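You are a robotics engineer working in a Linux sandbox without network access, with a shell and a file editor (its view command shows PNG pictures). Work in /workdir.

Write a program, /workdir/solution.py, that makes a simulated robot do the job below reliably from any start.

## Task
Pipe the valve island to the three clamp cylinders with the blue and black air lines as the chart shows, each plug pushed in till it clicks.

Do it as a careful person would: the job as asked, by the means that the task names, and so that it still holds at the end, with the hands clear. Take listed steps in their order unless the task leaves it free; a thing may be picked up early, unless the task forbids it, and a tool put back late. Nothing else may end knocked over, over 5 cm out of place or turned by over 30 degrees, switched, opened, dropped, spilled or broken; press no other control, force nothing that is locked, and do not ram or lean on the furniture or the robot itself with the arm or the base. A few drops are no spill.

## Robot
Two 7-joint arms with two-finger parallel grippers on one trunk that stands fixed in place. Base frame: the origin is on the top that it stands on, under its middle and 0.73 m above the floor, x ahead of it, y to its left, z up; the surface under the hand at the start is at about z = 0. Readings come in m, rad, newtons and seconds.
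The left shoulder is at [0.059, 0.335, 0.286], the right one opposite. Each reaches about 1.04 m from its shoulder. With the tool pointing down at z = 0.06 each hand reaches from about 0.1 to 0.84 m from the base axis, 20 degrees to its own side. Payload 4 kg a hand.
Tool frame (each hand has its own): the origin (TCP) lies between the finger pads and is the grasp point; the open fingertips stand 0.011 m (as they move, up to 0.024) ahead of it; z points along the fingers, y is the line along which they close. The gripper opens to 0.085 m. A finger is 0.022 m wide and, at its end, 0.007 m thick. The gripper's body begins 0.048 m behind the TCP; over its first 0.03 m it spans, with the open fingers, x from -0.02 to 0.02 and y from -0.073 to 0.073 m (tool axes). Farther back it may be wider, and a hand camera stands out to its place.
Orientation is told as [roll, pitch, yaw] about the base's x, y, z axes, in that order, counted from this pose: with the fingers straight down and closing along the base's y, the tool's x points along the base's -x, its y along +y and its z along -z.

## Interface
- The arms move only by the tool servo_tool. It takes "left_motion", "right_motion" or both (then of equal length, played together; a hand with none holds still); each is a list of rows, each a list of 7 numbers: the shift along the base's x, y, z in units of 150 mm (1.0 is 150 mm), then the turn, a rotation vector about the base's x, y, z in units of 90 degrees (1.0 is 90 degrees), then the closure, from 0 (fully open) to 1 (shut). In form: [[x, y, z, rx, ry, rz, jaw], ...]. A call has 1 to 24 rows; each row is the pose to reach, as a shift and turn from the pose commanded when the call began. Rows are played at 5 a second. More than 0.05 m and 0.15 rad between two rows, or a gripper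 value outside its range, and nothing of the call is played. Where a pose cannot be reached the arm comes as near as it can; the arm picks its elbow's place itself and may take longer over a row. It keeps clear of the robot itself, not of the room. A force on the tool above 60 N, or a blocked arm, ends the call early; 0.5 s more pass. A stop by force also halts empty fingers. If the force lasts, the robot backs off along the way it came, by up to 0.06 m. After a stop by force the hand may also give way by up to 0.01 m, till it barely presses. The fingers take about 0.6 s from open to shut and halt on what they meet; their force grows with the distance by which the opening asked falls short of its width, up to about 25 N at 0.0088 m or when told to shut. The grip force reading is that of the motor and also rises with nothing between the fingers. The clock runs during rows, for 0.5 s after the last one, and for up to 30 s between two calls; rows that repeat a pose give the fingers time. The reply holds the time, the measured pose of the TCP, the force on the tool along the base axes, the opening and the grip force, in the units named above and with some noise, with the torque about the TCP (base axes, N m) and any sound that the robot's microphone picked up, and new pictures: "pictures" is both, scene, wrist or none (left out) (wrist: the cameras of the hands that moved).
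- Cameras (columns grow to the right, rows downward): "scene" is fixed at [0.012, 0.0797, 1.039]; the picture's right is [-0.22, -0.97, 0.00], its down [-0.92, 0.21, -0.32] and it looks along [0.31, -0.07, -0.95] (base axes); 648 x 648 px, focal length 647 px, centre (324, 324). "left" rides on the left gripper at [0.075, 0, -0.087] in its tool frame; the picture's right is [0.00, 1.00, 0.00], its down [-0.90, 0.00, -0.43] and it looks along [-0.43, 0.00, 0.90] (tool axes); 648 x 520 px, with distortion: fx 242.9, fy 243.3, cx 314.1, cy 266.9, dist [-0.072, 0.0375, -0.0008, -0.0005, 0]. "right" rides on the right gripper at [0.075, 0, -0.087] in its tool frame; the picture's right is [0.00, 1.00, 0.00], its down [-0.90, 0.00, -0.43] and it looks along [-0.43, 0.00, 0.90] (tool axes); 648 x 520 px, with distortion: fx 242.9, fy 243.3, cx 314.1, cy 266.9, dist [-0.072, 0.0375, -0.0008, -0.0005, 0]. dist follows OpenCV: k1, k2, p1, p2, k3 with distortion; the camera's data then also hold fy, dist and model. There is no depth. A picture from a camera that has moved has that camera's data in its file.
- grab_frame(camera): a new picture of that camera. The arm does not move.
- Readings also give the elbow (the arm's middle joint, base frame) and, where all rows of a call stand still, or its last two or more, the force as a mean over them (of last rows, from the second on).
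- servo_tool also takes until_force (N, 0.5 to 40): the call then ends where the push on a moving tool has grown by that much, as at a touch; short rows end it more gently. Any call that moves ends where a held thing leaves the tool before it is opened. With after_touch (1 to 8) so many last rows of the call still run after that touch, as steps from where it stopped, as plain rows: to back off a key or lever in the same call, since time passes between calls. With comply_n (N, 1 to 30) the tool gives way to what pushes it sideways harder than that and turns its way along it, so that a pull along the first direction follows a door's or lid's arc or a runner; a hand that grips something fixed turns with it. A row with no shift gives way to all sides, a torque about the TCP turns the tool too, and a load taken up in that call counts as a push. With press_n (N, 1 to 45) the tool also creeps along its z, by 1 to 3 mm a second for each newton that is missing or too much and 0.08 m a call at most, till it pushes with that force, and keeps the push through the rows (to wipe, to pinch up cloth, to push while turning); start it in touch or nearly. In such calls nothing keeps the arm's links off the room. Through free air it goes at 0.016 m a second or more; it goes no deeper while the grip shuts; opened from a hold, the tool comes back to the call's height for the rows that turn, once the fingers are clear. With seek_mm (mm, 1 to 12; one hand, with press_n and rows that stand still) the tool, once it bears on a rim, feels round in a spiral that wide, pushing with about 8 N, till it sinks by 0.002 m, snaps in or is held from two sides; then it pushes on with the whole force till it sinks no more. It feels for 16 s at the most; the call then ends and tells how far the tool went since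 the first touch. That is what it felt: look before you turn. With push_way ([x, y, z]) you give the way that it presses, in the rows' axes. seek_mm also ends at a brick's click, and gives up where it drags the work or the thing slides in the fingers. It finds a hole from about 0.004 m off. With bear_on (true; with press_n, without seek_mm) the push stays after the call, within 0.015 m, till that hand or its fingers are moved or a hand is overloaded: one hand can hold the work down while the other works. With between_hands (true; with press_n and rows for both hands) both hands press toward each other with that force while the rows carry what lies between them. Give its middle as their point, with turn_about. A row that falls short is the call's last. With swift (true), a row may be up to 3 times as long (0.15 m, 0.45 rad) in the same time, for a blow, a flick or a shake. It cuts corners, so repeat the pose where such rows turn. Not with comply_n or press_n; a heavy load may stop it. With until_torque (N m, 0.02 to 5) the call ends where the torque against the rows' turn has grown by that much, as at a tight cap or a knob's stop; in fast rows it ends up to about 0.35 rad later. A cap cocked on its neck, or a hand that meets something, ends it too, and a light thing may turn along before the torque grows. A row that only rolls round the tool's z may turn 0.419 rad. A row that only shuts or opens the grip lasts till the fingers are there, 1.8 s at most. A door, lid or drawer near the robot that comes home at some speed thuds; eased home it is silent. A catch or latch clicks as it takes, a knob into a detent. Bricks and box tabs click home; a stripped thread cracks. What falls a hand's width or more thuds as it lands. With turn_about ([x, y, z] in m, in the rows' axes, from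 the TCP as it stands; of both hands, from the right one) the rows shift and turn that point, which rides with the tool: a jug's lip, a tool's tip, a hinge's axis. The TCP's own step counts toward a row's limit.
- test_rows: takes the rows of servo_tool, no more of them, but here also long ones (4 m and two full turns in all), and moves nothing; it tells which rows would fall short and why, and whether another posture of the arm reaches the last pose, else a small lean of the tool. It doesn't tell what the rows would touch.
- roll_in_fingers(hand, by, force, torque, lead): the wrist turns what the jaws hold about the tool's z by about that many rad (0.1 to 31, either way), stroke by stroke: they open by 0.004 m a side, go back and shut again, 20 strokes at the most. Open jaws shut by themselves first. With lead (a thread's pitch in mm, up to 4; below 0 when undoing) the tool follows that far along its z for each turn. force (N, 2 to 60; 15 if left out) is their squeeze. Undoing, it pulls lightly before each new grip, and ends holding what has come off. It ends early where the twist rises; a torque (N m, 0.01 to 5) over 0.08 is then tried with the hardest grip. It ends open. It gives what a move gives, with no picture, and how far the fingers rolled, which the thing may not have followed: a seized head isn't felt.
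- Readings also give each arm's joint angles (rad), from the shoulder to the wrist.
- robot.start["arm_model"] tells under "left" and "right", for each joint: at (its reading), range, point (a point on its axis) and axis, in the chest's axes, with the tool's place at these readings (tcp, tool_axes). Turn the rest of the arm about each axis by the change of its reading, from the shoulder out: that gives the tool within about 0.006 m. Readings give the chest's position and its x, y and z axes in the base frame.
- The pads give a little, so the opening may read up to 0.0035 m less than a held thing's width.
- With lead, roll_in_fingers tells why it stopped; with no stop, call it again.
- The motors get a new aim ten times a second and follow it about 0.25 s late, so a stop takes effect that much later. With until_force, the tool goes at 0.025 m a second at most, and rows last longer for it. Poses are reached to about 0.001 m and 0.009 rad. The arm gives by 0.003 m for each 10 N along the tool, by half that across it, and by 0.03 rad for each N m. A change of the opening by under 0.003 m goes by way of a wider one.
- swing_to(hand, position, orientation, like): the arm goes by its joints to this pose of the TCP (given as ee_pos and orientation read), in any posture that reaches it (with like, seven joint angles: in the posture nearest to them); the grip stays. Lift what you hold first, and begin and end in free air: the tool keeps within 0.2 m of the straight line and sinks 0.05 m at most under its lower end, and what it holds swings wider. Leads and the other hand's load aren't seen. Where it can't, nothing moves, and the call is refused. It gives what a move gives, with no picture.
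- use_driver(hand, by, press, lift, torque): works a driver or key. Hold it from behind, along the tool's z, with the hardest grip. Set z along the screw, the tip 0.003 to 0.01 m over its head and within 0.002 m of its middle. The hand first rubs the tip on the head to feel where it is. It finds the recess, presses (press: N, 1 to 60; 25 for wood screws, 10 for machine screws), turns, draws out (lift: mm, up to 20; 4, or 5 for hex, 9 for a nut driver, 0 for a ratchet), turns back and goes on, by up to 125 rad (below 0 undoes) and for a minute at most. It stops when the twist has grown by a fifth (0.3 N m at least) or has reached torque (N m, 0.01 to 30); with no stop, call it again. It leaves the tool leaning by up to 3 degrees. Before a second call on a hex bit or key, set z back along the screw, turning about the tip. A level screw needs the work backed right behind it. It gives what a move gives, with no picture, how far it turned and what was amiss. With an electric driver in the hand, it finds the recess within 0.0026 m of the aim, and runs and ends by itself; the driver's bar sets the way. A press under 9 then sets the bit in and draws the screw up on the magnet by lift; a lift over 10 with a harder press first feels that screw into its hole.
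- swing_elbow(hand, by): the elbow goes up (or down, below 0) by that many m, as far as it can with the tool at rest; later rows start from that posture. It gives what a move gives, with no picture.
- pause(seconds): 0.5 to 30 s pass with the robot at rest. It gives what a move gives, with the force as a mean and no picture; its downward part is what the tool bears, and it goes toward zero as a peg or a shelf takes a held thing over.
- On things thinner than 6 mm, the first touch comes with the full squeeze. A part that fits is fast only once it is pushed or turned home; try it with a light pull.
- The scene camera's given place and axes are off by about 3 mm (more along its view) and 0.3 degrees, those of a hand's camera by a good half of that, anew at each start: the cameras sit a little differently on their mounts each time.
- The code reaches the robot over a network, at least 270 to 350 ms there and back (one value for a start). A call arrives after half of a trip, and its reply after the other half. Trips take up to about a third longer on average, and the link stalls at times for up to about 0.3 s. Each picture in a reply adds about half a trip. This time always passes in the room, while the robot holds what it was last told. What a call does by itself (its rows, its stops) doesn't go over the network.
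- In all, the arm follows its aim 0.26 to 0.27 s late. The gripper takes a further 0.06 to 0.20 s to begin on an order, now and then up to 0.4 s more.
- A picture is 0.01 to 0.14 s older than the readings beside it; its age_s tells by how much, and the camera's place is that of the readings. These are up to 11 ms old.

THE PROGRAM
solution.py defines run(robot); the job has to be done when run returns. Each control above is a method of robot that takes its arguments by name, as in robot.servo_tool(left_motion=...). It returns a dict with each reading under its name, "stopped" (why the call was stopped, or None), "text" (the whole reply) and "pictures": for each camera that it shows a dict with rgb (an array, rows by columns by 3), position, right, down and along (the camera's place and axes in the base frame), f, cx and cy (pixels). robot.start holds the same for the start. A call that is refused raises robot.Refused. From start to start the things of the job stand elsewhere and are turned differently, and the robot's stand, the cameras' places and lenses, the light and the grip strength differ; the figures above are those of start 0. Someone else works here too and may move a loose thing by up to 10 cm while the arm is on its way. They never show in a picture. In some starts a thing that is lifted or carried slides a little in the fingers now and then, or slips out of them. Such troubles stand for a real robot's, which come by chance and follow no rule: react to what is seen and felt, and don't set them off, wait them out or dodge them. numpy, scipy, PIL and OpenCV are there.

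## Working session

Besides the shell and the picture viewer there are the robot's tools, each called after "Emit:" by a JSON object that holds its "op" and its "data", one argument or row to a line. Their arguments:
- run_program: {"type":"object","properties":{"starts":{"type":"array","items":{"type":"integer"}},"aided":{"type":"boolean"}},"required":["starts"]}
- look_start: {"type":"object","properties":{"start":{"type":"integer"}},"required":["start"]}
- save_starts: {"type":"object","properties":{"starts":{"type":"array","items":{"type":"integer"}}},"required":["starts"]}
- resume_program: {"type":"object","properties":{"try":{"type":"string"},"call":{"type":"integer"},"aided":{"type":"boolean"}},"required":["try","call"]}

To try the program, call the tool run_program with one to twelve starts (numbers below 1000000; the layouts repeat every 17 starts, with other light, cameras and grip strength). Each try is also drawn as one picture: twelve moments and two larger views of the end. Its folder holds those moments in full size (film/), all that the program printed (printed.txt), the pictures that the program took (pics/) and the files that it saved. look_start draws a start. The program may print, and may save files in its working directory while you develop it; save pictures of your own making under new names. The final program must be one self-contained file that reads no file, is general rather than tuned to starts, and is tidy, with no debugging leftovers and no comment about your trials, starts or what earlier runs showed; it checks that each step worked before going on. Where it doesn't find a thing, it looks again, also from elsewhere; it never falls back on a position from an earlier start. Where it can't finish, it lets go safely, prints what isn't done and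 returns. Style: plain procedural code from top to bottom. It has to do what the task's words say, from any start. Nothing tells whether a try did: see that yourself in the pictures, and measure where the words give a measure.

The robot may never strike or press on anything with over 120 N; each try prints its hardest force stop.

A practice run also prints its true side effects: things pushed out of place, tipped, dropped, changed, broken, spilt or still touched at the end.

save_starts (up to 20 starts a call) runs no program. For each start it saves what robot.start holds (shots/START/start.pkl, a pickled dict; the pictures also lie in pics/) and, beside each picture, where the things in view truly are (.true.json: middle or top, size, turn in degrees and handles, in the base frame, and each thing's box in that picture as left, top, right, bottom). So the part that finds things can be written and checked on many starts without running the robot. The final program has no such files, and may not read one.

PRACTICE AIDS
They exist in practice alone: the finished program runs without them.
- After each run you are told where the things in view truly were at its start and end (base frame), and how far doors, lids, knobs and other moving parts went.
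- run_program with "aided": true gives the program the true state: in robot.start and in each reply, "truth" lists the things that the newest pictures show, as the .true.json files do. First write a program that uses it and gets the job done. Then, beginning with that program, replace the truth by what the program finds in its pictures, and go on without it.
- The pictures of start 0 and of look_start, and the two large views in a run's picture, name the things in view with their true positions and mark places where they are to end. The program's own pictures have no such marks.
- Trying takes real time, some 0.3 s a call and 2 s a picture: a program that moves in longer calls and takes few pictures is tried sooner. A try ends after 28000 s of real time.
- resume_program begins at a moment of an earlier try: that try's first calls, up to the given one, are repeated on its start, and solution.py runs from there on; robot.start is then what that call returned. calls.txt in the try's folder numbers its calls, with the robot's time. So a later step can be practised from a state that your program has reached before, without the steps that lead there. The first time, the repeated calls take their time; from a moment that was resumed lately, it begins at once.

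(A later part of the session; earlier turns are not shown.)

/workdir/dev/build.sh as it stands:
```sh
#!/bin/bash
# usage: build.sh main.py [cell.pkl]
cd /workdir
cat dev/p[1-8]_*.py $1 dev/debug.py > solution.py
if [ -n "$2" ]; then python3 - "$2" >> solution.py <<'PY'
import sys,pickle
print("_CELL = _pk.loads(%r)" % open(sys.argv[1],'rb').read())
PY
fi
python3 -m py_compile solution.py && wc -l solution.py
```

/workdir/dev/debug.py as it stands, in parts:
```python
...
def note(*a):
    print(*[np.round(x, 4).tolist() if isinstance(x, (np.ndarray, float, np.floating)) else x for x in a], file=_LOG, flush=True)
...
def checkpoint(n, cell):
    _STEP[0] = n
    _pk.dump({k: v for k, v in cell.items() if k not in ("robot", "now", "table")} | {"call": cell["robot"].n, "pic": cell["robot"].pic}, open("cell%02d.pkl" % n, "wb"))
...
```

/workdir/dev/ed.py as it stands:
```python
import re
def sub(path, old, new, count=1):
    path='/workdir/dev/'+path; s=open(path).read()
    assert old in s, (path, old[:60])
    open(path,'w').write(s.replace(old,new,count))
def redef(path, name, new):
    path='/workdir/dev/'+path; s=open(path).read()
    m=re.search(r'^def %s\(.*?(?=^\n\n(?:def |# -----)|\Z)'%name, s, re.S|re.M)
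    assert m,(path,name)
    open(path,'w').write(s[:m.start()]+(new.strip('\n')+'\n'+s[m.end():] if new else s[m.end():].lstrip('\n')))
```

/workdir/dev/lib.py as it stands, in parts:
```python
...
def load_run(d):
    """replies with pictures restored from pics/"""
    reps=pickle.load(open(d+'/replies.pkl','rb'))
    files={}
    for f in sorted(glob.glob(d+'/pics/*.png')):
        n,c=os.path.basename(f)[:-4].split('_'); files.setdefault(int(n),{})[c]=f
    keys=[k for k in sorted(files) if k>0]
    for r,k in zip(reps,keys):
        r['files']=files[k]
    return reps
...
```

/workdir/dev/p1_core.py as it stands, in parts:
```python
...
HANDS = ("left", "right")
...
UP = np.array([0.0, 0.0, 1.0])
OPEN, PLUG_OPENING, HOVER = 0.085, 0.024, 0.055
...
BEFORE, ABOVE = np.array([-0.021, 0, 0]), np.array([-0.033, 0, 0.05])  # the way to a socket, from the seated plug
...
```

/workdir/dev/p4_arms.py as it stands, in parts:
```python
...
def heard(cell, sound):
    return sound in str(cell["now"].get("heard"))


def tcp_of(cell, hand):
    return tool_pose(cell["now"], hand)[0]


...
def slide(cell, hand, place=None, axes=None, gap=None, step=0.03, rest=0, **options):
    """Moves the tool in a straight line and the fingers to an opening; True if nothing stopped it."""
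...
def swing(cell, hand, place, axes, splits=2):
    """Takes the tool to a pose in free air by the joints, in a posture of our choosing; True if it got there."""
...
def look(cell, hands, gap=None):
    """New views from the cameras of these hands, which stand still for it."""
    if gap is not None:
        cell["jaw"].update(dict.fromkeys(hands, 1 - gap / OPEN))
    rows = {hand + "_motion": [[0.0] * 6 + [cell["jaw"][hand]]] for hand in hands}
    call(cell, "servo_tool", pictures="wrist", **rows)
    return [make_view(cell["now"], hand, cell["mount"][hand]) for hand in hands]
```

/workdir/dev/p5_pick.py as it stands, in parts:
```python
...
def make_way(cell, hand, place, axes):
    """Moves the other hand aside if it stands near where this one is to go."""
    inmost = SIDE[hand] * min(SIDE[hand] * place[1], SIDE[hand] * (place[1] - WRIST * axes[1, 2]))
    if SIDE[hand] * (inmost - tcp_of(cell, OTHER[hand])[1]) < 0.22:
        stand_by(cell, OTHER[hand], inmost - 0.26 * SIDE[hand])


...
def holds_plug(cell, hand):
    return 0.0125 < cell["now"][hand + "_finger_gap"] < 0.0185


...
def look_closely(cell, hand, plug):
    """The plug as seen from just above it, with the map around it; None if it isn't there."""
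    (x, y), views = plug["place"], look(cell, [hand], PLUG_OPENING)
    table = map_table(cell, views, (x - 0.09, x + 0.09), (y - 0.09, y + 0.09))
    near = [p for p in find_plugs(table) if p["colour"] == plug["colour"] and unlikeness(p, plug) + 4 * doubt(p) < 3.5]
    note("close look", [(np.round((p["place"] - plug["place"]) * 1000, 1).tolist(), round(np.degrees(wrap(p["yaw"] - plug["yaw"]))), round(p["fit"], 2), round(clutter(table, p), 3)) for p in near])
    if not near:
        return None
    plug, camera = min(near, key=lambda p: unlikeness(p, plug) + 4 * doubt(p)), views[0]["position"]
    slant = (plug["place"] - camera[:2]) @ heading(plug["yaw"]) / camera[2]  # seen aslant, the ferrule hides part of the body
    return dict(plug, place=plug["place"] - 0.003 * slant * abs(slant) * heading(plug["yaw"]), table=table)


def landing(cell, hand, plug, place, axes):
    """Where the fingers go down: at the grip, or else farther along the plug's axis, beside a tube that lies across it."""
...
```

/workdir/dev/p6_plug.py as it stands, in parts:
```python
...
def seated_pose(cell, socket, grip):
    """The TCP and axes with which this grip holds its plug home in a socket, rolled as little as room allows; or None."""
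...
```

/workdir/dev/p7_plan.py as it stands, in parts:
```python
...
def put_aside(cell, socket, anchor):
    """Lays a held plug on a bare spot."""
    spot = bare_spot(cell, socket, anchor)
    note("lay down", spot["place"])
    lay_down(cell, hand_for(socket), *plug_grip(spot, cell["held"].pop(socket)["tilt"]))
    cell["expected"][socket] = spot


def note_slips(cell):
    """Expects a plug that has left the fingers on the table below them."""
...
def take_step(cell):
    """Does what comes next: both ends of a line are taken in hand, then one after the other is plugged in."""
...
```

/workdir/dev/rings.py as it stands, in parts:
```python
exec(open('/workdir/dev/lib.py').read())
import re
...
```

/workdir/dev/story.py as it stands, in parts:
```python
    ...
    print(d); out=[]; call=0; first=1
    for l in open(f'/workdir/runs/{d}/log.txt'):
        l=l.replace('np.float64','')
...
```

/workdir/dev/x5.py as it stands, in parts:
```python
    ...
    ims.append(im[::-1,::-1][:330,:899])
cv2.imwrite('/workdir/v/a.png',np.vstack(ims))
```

```bash
cd /workdir; grep -v "^survey\|^landing\|^second\|^close\|^seat\|^ring\|^hover" runs/022_start16/log.txt | cut -c1-150 | sed -n '18,75p'; cat > dev/pics.py <<'EOF'
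exec(open('/workdir/dev/lib.py').read())
import re
# usage: pics.py run  -> all close looks and ring looks
ims=[]
for d in sys.argv[1:]:
    L=open(f'/workdir/runs/{d}/log.txt').read().split('\n'); reps={r['call']:r for r in load_run('/workdir/runs/'+d)}
    for i,l in enumerate(L):
        if l.startswith('ring') or l.startswith('close look'):
            n=int(re.search(r'#(\d+)',L[i-1]).group(1)); r=reps[n]; h=list(r['pictures'])[0]
            im=cv2.imread(r['files'][h])[::-1,::-1]; im=im[130:250,290:370] if l[0]=='r' else im[195:315,290:370]
            im=cv2.resize(im,None,fx=2,fy=2,interpolation=cv2.INTER_CUBIC); cv2.putText(im,'#%d'%n,(2,12),0,0.4,(0,255,255),1); ims.append(im)
while len(ims)%10: ims.append(ims[0]*0)
cv2.imwrite('/workdir/v/a.png',np.vstack([np.hstack(ims[k:k+10]) for k in range(0,len(ims),10)]))
EOF
python3 dev/pics.py 022_start16
```

```text
  #16 299s (1.8) servo pic3  r p[0.3596, -0.2434, 0.0802] o[0, 0, -76] F[-0.3, 0.1, -0.1] g0.0237 e-0.30  
  #17 301s (1.0) servo   r p[0.3611, -0.245, 0.0402] o[0, 0, -75] F[-0.4, 0.0, 0.6] g0.0237 e-0.29  
  #18 302s (0.8) servo  {'until_force': 9} r p[0.3594, -0.2448, 0.0304] o[0, 0, -75] F[-0.8, 0.3, 0.7] g0.0235 e-0.28  
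  #19 304s (1.2) servo   r p[0.3596, -0.2448, 0.0309] o[0, 0, -75] F[0.3, 0.2, 1.9] g0.0160 e-0.28  
  #20 305s (2.1) servo   r p[0.3586, -0.2451, 0.0305] o[0, 0, -75] F[-0.7, 0.2, 0.9] g0.0160 e-0.28  
  #21 307s (2.9) servo  {'until_force': 15} r p[0.3603, -0.2446, 0.0251] o[0, 0, -75] F[-0.4, 0.1, 0.5] g0.0160 e-0.28  
wipe 16.0 16.0 0.5
  #22 308s (1.5) servo   r p[0.3603, -0.2446, 0.0251] o[0, 0, -75] F[-0.4, 0.5, 0.3] g0.0160 e-0.28  
grip 0 0 hold [-5.242, -0.0, 18.0724] off [0.3373, 0.2501, -0.3158] 0.016
  #23 310s (3.2) servo   r p[0.3545, -0.221, 0.0946] o[0, 0, -75] F[0.2, -0.4, -0.5] g0.0160 e-0.29  
=== step 1
  #24 315s (9.4) swing   r p[0.4245, -0.1548, 0.1103] o[0, 0, 0] F[-0.6, -0.7, 0.8] g0.0160 e-0.27  
  #25 316s (3.1) servo   r p[0.428, -0.1535, 0.0626] o[0, 0, 0] F[-0.4, -0.2, 0.5] g0.0160 e-0.25  
  #26 317s (2.2) servo pic4  r p[0.4282, -0.1539, 0.0634] o[0, 0, 0] F[0.4, 0.6, -0.5] g0.0160 e-0.24  
  #27 318s (2.0) servo   r p[0.4374, -0.1543, 0.0649] o[0, 0, 0] F[0.5, 0.1, 0.0] g0.0160 e-0.25  
  #28 319s (2.8) servo   r p[0.4408, -0.1543, 0.0633] o[0, 0, 0] F[0.1, 0.1, 0.1] g0.0160 e-0.25  
  #29 323s (7.2) servo  {'until_force': 18} r p[0.4544, -0.1546, 0.0625] o[0, 1, 0] F[-0.8, 0.9, -3.3] g0.0160 e-0.25 STOP row 14 (right hand): FORCE;
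  #30 326s (3.1) servo  {'until_force': 18} r p[0.4545, -0.1547, 0.0625] o[0, 1, 0] F[-0.9, -1.1, -3.9] g0.0160 e-0.25 STOP row 8 (right hand): FORCE;
  #31 327s (4.3) servo   r p[0.4373, -0.1548, 0.062] o[0, 0, 0] F[0.1, -1.2, 0.0] g0.0160 e-0.25  
  #32 329s (2.9) servo   r p[0.424, -0.1537, 0.1112] o[0, 0, 0] F[-0.7, -0.1, -0.8] g0.0160 e-0.27  
  #33 333s (10.3) swing   r p[0.3052, -0.214, 0.1697] o[0, 0, -74] F[0.5, 0.9, -0.6] g0.0160 e-0.31  
  #34 334s (1.8) servo pic5  r p[0.3053, -0.2139, 0.1697] o[0, 0, -74] F[-0.2, 0.1, -0.3] g0.0160 e-0.31  
lay down [0.345, -0.2179]
  #35 337s (4.4) swing   r p[0.3438, -0.2128, 0.0806] o[0, 0, -75] F[-0.1, -0.3, 0.9] g0.0160 e-0.28  
  #36 340s (5.3) servo  {'until_force': 9} r p[0.3442, -0.2143, 0.0267] o[0, 0, -75] F[-0.2, 0.1, -0.6] g0.0160 e-0.26  
  #37 341s (1.5) servo   r p[0.3438, -0.2142, 0.0266] o[0, 0, -75] F[0.2, -0.6, -0.4] g0.0262 e-0.26  
  #38 342s (1.0) servo   r p[0.3427, -0.2138, 0.1086] o[0, 0, -75] F[-0.5, -0.6, -0.2] g0.0262 e-0.30  
=== step 2
  #39 347s (2.1) swing   r p[0.3053, -0.2334, 0.3196] o[0, 0, -14] F[0.7, -0.6, 0.7] g0.0262 e-0.34  
  #40 348s (2.7) servo pic6  l p[0.3052, 0.187, 0.32] o[0, 0, 14] F[-0.4, 0.6, 0.0] g0.0850 e0.34 r p[0.3054, -0.2333, 0.3194] o[0, 0, -14] F[0.4, 0.4
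  #41 355s (2.8) swing   r p[0.3444, -0.2137, 0.0798] o[0, 0, -76] F[-0.3, -0.2, -0.6] g0.0849 e-0.28  
  #42 357s (1.6) servo pic7  r p[0.3445, -0.2137, 0.0798] o[0, 0, -76] F[0.3, -0.2, 0.0] g0.0242 e-0.28  
  #43 358s (0.8) servo   r p[0.3435, -0.2163, 0.0396] o[0, 0, -74] F[-0.3, 0.5, 0.1] g0.0242 e-0.27  
  #44 360s (0.7) servo  {'until_force': 9} r p[0.3453, -0.2155, 0.0321] o[0, 0, -74] F[0.8, 0.1, -0.4] g0.0242 e-0.27  
  #45 361s (1.1) servo   r p[0.3453, -0.2155, 0.032] o[0, 0, -74] F[-0.1, -0.1, 1.1] g0.0161 e-0.27  
  #46 363s (1.0) servo   r p[0.3453, -0.2155, 0.032] o[0, 0, -74] F[0.2, 0.0, 0.2] g0.0161 e-0.27  
  #47 364s (2.4) servo  {'until_force': 15} r p[0.3452, -0.2164, 0.0263] o[0, 0, -74] F[1.8, 0.5, 4.0] g0.0161 e-0.26  
wipe 16.1 16.1 4.0
  #48 366s (1.4) servo   r p[0.3452, -0.2168, 0.0255] o[0, 0, -74] F[0.5, 1.2, 3.8] g0.0161 e-0.26  
grip 0 0 hold [-4.1401, -0.0, 18.5] off [0.5255, -0.7455, 0.0842] 0.0161
  #49 367s (3.5) servo   r p[0.339, -0.1931, 0.0942] o[0, 0, -74] F[1.3, 0.2, -0.3] g0.0161 e-0.28  
=== step 3
  #50 372s (9.2) swing   r p[0.4258, -0.1542, 0.1106] o[0, 0, 0] F[-0.4, 0.5, 0.2] g0.0161 e-0.28  
  #51 374s (3.1) servo   r p[0.4296, -0.1545, 0.0647] o[0, 0, 0] F[0.3, -0.2, -0.2] g0.0161 e-0.26  
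  #52 375s (2.5) servo pic8  r p[0.4296, -0.1549, 0.0647] o[0, 0, 0] F[0.1, -0.6, -0.7] g0.0161 e-0.26  
  #53 376s (1.5) servo   r p[0.4371, -0.1547, 0.0646] o[0, 0, 0] F[-0.5, 0.1, -0.1] g0.0161 e-0.26  
  #54 377s (1.8) servo   r p[0.4417, -0.154, 0.0637] o[0, 0, 0] F[-0.7, -1.0, -1.6] g0.0161 e-0.26  
  #55 379s (3.2) servo  {'until_force': 8} r p[0.4479, -0.154, 0.0641] o[0, 0, 0] F[-2.0, -0.5, 0.1] g0.0161 e-0.27 STOP row 7 (right hand): FORCE; th
  #56 385s (10.0) servo  {'press_n': 18, 'seek_mm': 6, 'push_way': [1, 0, 0]} r p[0.4588, -0.1541, 0.0628] o[-1, 4, 0] F[-2.0, 0.7, -0.3] g0.0161 e-0.
  #57 387s (2.6) servo  {'until_force': 18} r p[0.4592, -0.1542, 0.0624] o[-1, 5, 0] F[-1.0, -1.0, -1.3] g0.0161 e-0.27 STOP row 8 (right hand): FORCE
  #58 389s (4.0) servo   r p[0.4384, -0.1544, 0.0604] o[-1, 4, 0] F[0.6, -0.2, 0.1] g0.0161 e-0.26  
  #59 390s (2.1) servo   r p[0.4245, -0.1541, 0.1105] o[-1, 4, 0] F[-0.2, 0.5, -0.7] g0.0161 e-0.28  
  #60 395s (8.4) swing   r p[0.305, -0.2144, 0.1696] o[0, 0, -74] F[-0.1, -0.2, 1.0] g0.0161 e-0.32  
  #61 396s (1.7) servo pic9  r p[0.305, -0.2144, 0.1695] o[0, 0, -74] F[0.2, 0.0, -0.5] g0.0161 e-0.32  
lay down [0.33, -0.1879]
  #62 398s (4.4) swing   r p[0.3282, -0.1836, 0.0805] o[0, 0, -74] F[-0.2, 0.8, -0.9] g0.0161 e-0.28  
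  #63 401s (6.4) servo  {'until_force': 9} r p[0.3279, -0.1826, 0.0275] o[0, 0, -74] F[0.0, 0.0, -1.0] g0.0161 e-0.25  
  #64 403s (1.5) servo   r p[0.3281, -0.1826, 0.0277] o[0, 0, -74] F[0.3, 0.6, -0.7] g0.0253 e-0.25  
```

View /workdir/v/a.png

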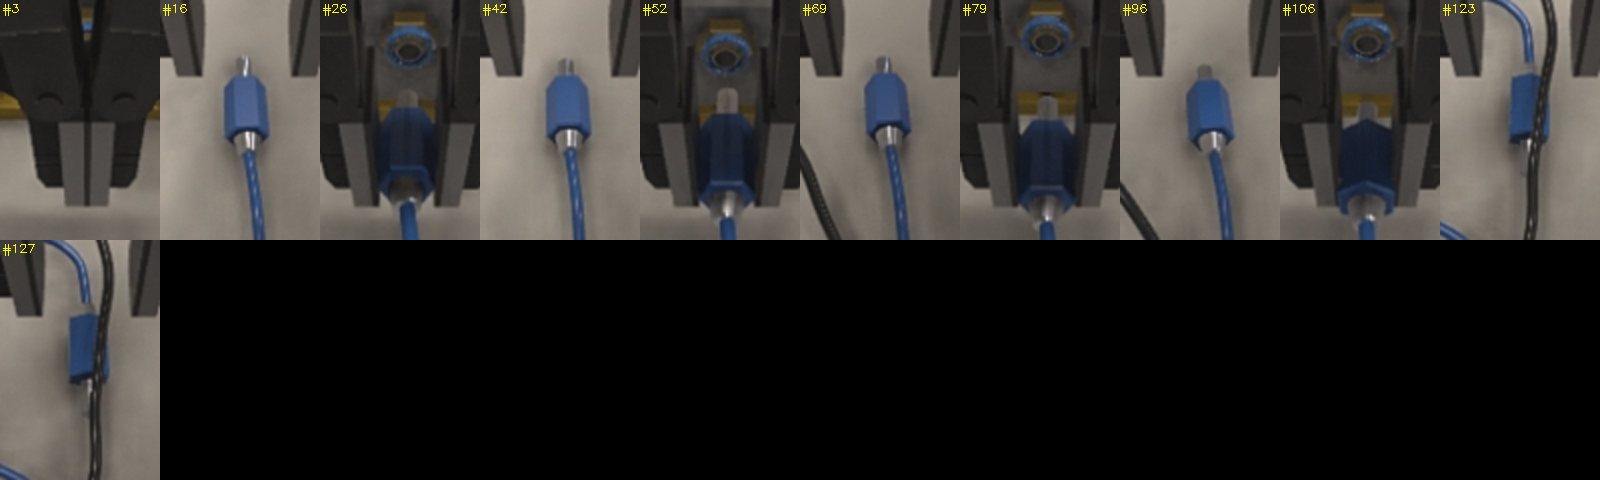

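```bash
cd /workdir; python3 - <<'EOF'
exec(open('/workdir/dev/ed.py').read())
redef('p5_pick.py','go_down','''
def press_flat(cell, hand, place):
    """Presses a plug flat whose tube holds its tail up, and lets the pads slide down on it to their place."""
    slide(cell, hand, gap=0)
    width = cell["now"][hand + "_finger_gap"]
    if not slide(cell, hand, place - 0.002 * UP, step=0.002, until_force=9):
        note("pressed", (tcp_of(cell, hand) - place) * 1000, cell["now"][hand + "_finger_gap"])
        slide(cell, hand, gap=0.0135)
    slide(cell, hand, place, step=0.002, until_force=15)
    note("wipe", round(width * 1000, 1), round(cell["now"][hand + "_finger_gap"] * 1000, 1), cell["now"][hand + "_ft_force"][2])


def go_down(cell, hand, plug, place, axes):
    """Brings the open fingers down astride a plug, pushing other tubes out of their way; True if they got there."""
    spot = landing(cell, hand, plug, place, axes)
    slide(cell, hand, spot + 0.014 * UP, axes)
    if cell.get("flatten") and np.array_equal(spot, place) and slide(cell, hand, place + 0.007 * UP, step=0.004, until_force=9):
        press_flat(cell, hand, place)
    elif not slide(cell, hand, spot, step=0.004, until_force=9):
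        slide(cell, hand, tcp_of(cell, hand) + 0.001 * UP)
    if np.linalg.norm((tcp_of(cell, hand) - spot)[:2]) < 0.003 < np.linalg.norm(spot - place):
        slide(cell, hand, place, step=0.004, until_force=9)
    return np.linalg.norm(tcp_of(cell, hand) - place) < 0.0045
''')
EOF
cat > dev/probe2.py <<'EOF'


def run(robot):
    cell = {"robot": robot, "now": robot.start, "arms": robot.start.get("arm_model"), "jaw": dict.fromkeys(HANDS, 0.0)}
    cell.update(_CELL)
    socket, anchor, hand = "B OUT", "2", "right"
    trials = ["table", 4, -4, "flat", 4, -4, "table", 2.5, -2.5, "flat", "table", "flat"]
    n = 0
    for k, trial in enumerate(trials):
        cell["flatten"] = trial == "flat"
        for _ in range(3):
            if socket not in cell["held"]:
                checkpoint(n, cell); take_step(cell); note("=== step", n); n += 1
        checkpoint(n, cell)
        grip = cell["held"][socket]
        home, axes = seated_pose(cell, socket, grip)
        make_way(cell, hand, home, axes)
        if np.linalg.norm(tcp_of(cell, hand) - home - ABOVE) > 0.01: swing(cell, hand, home + ABOVE, axes)
        slide(cell, hand, home + BEFORE - (0.004, 0, 0), axes, step=0.02)
        look(cell, [hand]); note("ring")
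        slide(cell, hand, home - (0.017, 0, 0), axes)
        out = []
        def rec(name):
            out.append("%s %s F%s %s" % (name, np.round((tcp_of(cell, hand) - home) * 1000, 1).tolist(), np.round(cell["now"][hand + "_ft_force"]).astype(int).tolist(), "SNAP" * heard(cell, "snap")))
            return heard(cell, "snap")
        slide(cell, hand, home + (0.017, 0, 0), step=0.002, until_force=18); clicked = rec("push")
        if not clicked and tcp_of(cell, hand)[0] < home[0] - 0.005:
            slide(cell, hand, press_n=14, seek_mm=6, push_way=[1, 0, 0]); clicked = rec("seek")
        if not clicked:
            slide(cell, hand, gap=cell["now"][hand + "_finger_gap"] - 0.0007)
            slide(cell, hand, np.r_[tcp_of(cell, hand)[0], home[1:]], axes, step=0.002, until_force=12); rec("loose")
            slide(cell, hand, gap=0)
            slide(cell, hand, np.r_[home[0] + 0.017, tcp_of(cell, hand)[1:]], step=0.002, until_force=18); clicked = rec("push")
        print(trial, "g%.1f" % (cell["now"][hand + "_finger_gap"] * 1000), "; ".join(out))
        following = (trials + ["table"])[k + 1]
        if clicked and not isinstance(following, str):
            slide(cell, hand, gap=PLUG_OPENING)
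            grip = dict(grip, hold=np.array([-0.005, 0, 0.0185]), tilt=0.0)
            home, axes = seated_pose(cell, socket, grip)
            slide(cell, hand, home - following / 1000 * UP, axes); slide(cell, hand, gap=0)
            cell["held"][socket] = grip
        slide(cell, hand, tcp_of(cell, hand) + BEFORE - (0.005, 0, 0), step=0.005); slide(cell, hand, home + ABOVE, axes)
        cell["popped"], cell["setbacks"] = False, []
        if (not clicked or isinstance(following, str)) and holds_plug(cell, hand): put_aside(cell, socket, anchor)
        note_slips(cell)
        note("=== step", n); n += 1
EOF
dev/build.sh dev/probe2.py runs/021_start16/cell13.pkl
```

```text
1233 solution.py
```

Emit:
{"op": "resume_program", "data": {
  "try": "021_start16",
  "call": 114
}}

```text
start 16: the program ran to its end; ended at 852 s after 272 calls; force stops 0; side effects: none; picture: runs/023_start16/film.png
truly, at the start (base frame, m): blue air line middle [0.181, -0.036, 0.003]; blue air plug middle [0.198, 0.232, 0.007], turned -8.0 degrees; blue air plug middle [0.18, -0.305, 0.007], turned 178.0 degrees; black air line middle [0.21, 0.075, 0.003]; black air plug middle [0.162, 0.339, 0.007], turned 5.0 degrees; black air plug middle [0.264, -0.188, 0.007], turned -168.0 degrees; black air line middle [0.269, -0.083, 0.003]; black air plug middle [0.307, 0.184, 0.007], turned -8.0 degrees; black air plug middle [0.233, -0.351, 0.007], turned 173.0 degrees; blue air line middle [0.385, -0.044, 0.005]; blue air plug middle [0.464, 0.213, 0.007], turned -21.0 degrees; blue air plug middle [0.339, -0.308, 0.007], turned 171.0 degrees; black air line middle [0.432, 0.036, 0.003]; black air plug middle [0.41, 0.305, 0.007], turned -1.0 degrees; black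 air plug middle [0.451, -0.234, 0.007], turned -175.0 degrees; blue air line middle [0.381, 0.035, 0.003]
truly, at the end (base frame, m): blue air line middle [0.181, -0.036, 0.003]; blue air plug middle [0.198, 0.232, 0.007], turned -8.0 degrees; blue air plug middle [0.18, -0.305, 0.007], turned 178.0 degrees; black air line middle [0.208, 0.074, 0.003]; black air plug middle [0.162, 0.339, 0.007], turned 5.0 degrees; black air plug middle [0.264, -0.189, 0.007], turned -167.0 degrees; black air line middle [0.267, -0.083, 0.003]; black air plug middle [0.307, 0.184, 0.007], turned -10.0 degrees; black air plug middle [0.233, -0.351, 0.007], turned 172.0 degrees; blue air line middle [0.345, -0.006, 0.017]; blue air plug middle [0.47, 0.131, 0.042], turned -90.0 degrees; blue air plug middle [0.47, -0.067, 0.042], turned -90.0 degrees; black air line middle [0.362, -0.055, 0.014]; black air plug middle [0.47, 0.02, 0.042], turned -90.0 degrees; black air plug middle [0.456, -0.206, 0.007], turned -103.0 degrees; blue air line middle [0.338, -0.007, 0.013]
table g15.9 push [-10.4, 0.2, -1.6] F[-3, -1, 0] ; seek [-2.7, 0.9, 2.9] F[-1, 1, -2] ; loose [-2.8, 0.3, -0.0] F[0, -1, 0] ; push [4.2, 0.3, 0.5] F[-1, 1, 0] SNAP
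4 g16.1 push [-13.1, 0.3, 0.1] F[-1, -1, 0] ; seek [1.4, 0.4, -3.4] F[-1, -1, 0] SNAP
-4 g14.5 push [-13.5, -0.0, -0.5] F[0, -1, 0] ; seek [-1.2, 0.5, 5.8] F[3, -1, -2] ; loose [-2.8, 0.3, 1.3] F[0, -1, 2] ; push [0.5, 0.2, 0.5] F[1, 0, 1] SNAP
flat g14.0 push [4.8, 0.3, -1.1] F[-1, 0, 0] SNAP
4 g14.2 push [-14.4, -0.1, 0.9] F[0, 0, 0] ; seek [-2.9, 0.4, -3.9] F[2, -1, -1] ; loose [-4.3, 0.3, 0.3] F[0, 0, 0] ; push [-0.8, 0.1, -0.4] F[0, 3, 1] SNAP
-4 g0.0 push [-12.5, -1.8, -0.5] F[-1, 0, 1] ; seek [-3.0, -0.6, -5.7] F[-2, 0, -1] ; loose [-3.0, -0.3, -0.9] F[0, 0, 0] ; push [6.4, 0.1, -0.3] F[-1, 0, 1] 
table g16.3 push [7.5, -0.6, -0.2] F[-17, 0, 5] ; loose [8.3, 0.1, 0.1] F[1, 0, 1] ; push [8.5, 0.1, 0.2] F[-1, 1, 0] 
2.5 g14.4 push [-12.8, -0.7, -0.1] F[-1, 0, 0] ; seek [-2.8, -1.6, 0.9] F[0, 0, -2] ; loose [-3.2, -0.4, -0.1] F[0, 0, 1] ; push [1.4, -0.0, -0.8] F[0, 0, 0] SNAP
-2.5 g13.8 push [-12.9, 0.3, -1.8] F[0, 0, 0] ; seek [2.0, -0.0, 4.3] F[-2, 0, 0] SNAP
flat g13.8 push [6.5, 0.2, -0.3] F[-15, 1, 5] ; loose [6.9, 0.1, -0.5] F[0, 0, 1] ; push [6.8, -0.0, -0.6] F[-1, 1, 0] 
table g14.5 push [-8.1, -0.9, -1.0] F[-1, 0, 0] ; seek [-3.2, 0.9, 3.9] F[-3, 0, 0] ; loose [-4.0, 0.2, -0.4] F[0, 0, 1] ; push [-0.4, 0.2, -1.3] F[0, 0, 0] 
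flat g15.9 push [4.2, -0.0, -0.0] F[0, 0, -1] SNAP
```

```bash
cd /workdir; python3 dev/pics.py 023_start16; grep "^wipe\|^pressed\|^grip" runs/023_start16/log.txt | cut -c1-120
```

```text
grip 0 0 hold [-5.5132, -0.0, 18.4077] off [0.9111, 0.8218, -0.0158] 0.0159
pressed [-0.6918, -0.3419, 7.3842] 0.0121
wipe 15.1 15.8 2.4
pressed [0.4906, 0.4389, 5.7842] 0.0152
wipe 15.2 15.5 7.7
grip 0 0 hold [-5.4025, -0.0, 18.7257] off [0.1906, 0.5389, 0.2842] 0.014
grip 0 0 hold [-5.976, -0.0, 19.0326] off [-1.0316, 0.9201, 0.5842] 0.0158
grip 15 0 hold [-3.9457, -0.0, 23.6433] off [-0.0232, 1.0341, 1.3692] 0.0168
pressed [0.1973, 0.6129, 5.8842] 0.0151
wipe 16.0 16.8 0.1
grip 0 0 hold [-5.6869, -0.0, 19.2116] off [-0.4027, 0.6129, 0.7842] 0.0138
grip 0 0 hold [-4.3626, -0.0, 18.38] off [0.8035, -0.282, -0.0158] 0.0157
pressed [-0.4571, -0.2329, 7.4842] 0.0116
wipe 15.1 15.7 1.2
pressed [-0.5132, 0.2999, 6.7842] 0.0151
wipe 15.1 15.9 9.6
grip 0 0 hold [-5.2956, -0.0, 21.5106] off [0.1868, 0.5999, 3.0842] 0.0159
```

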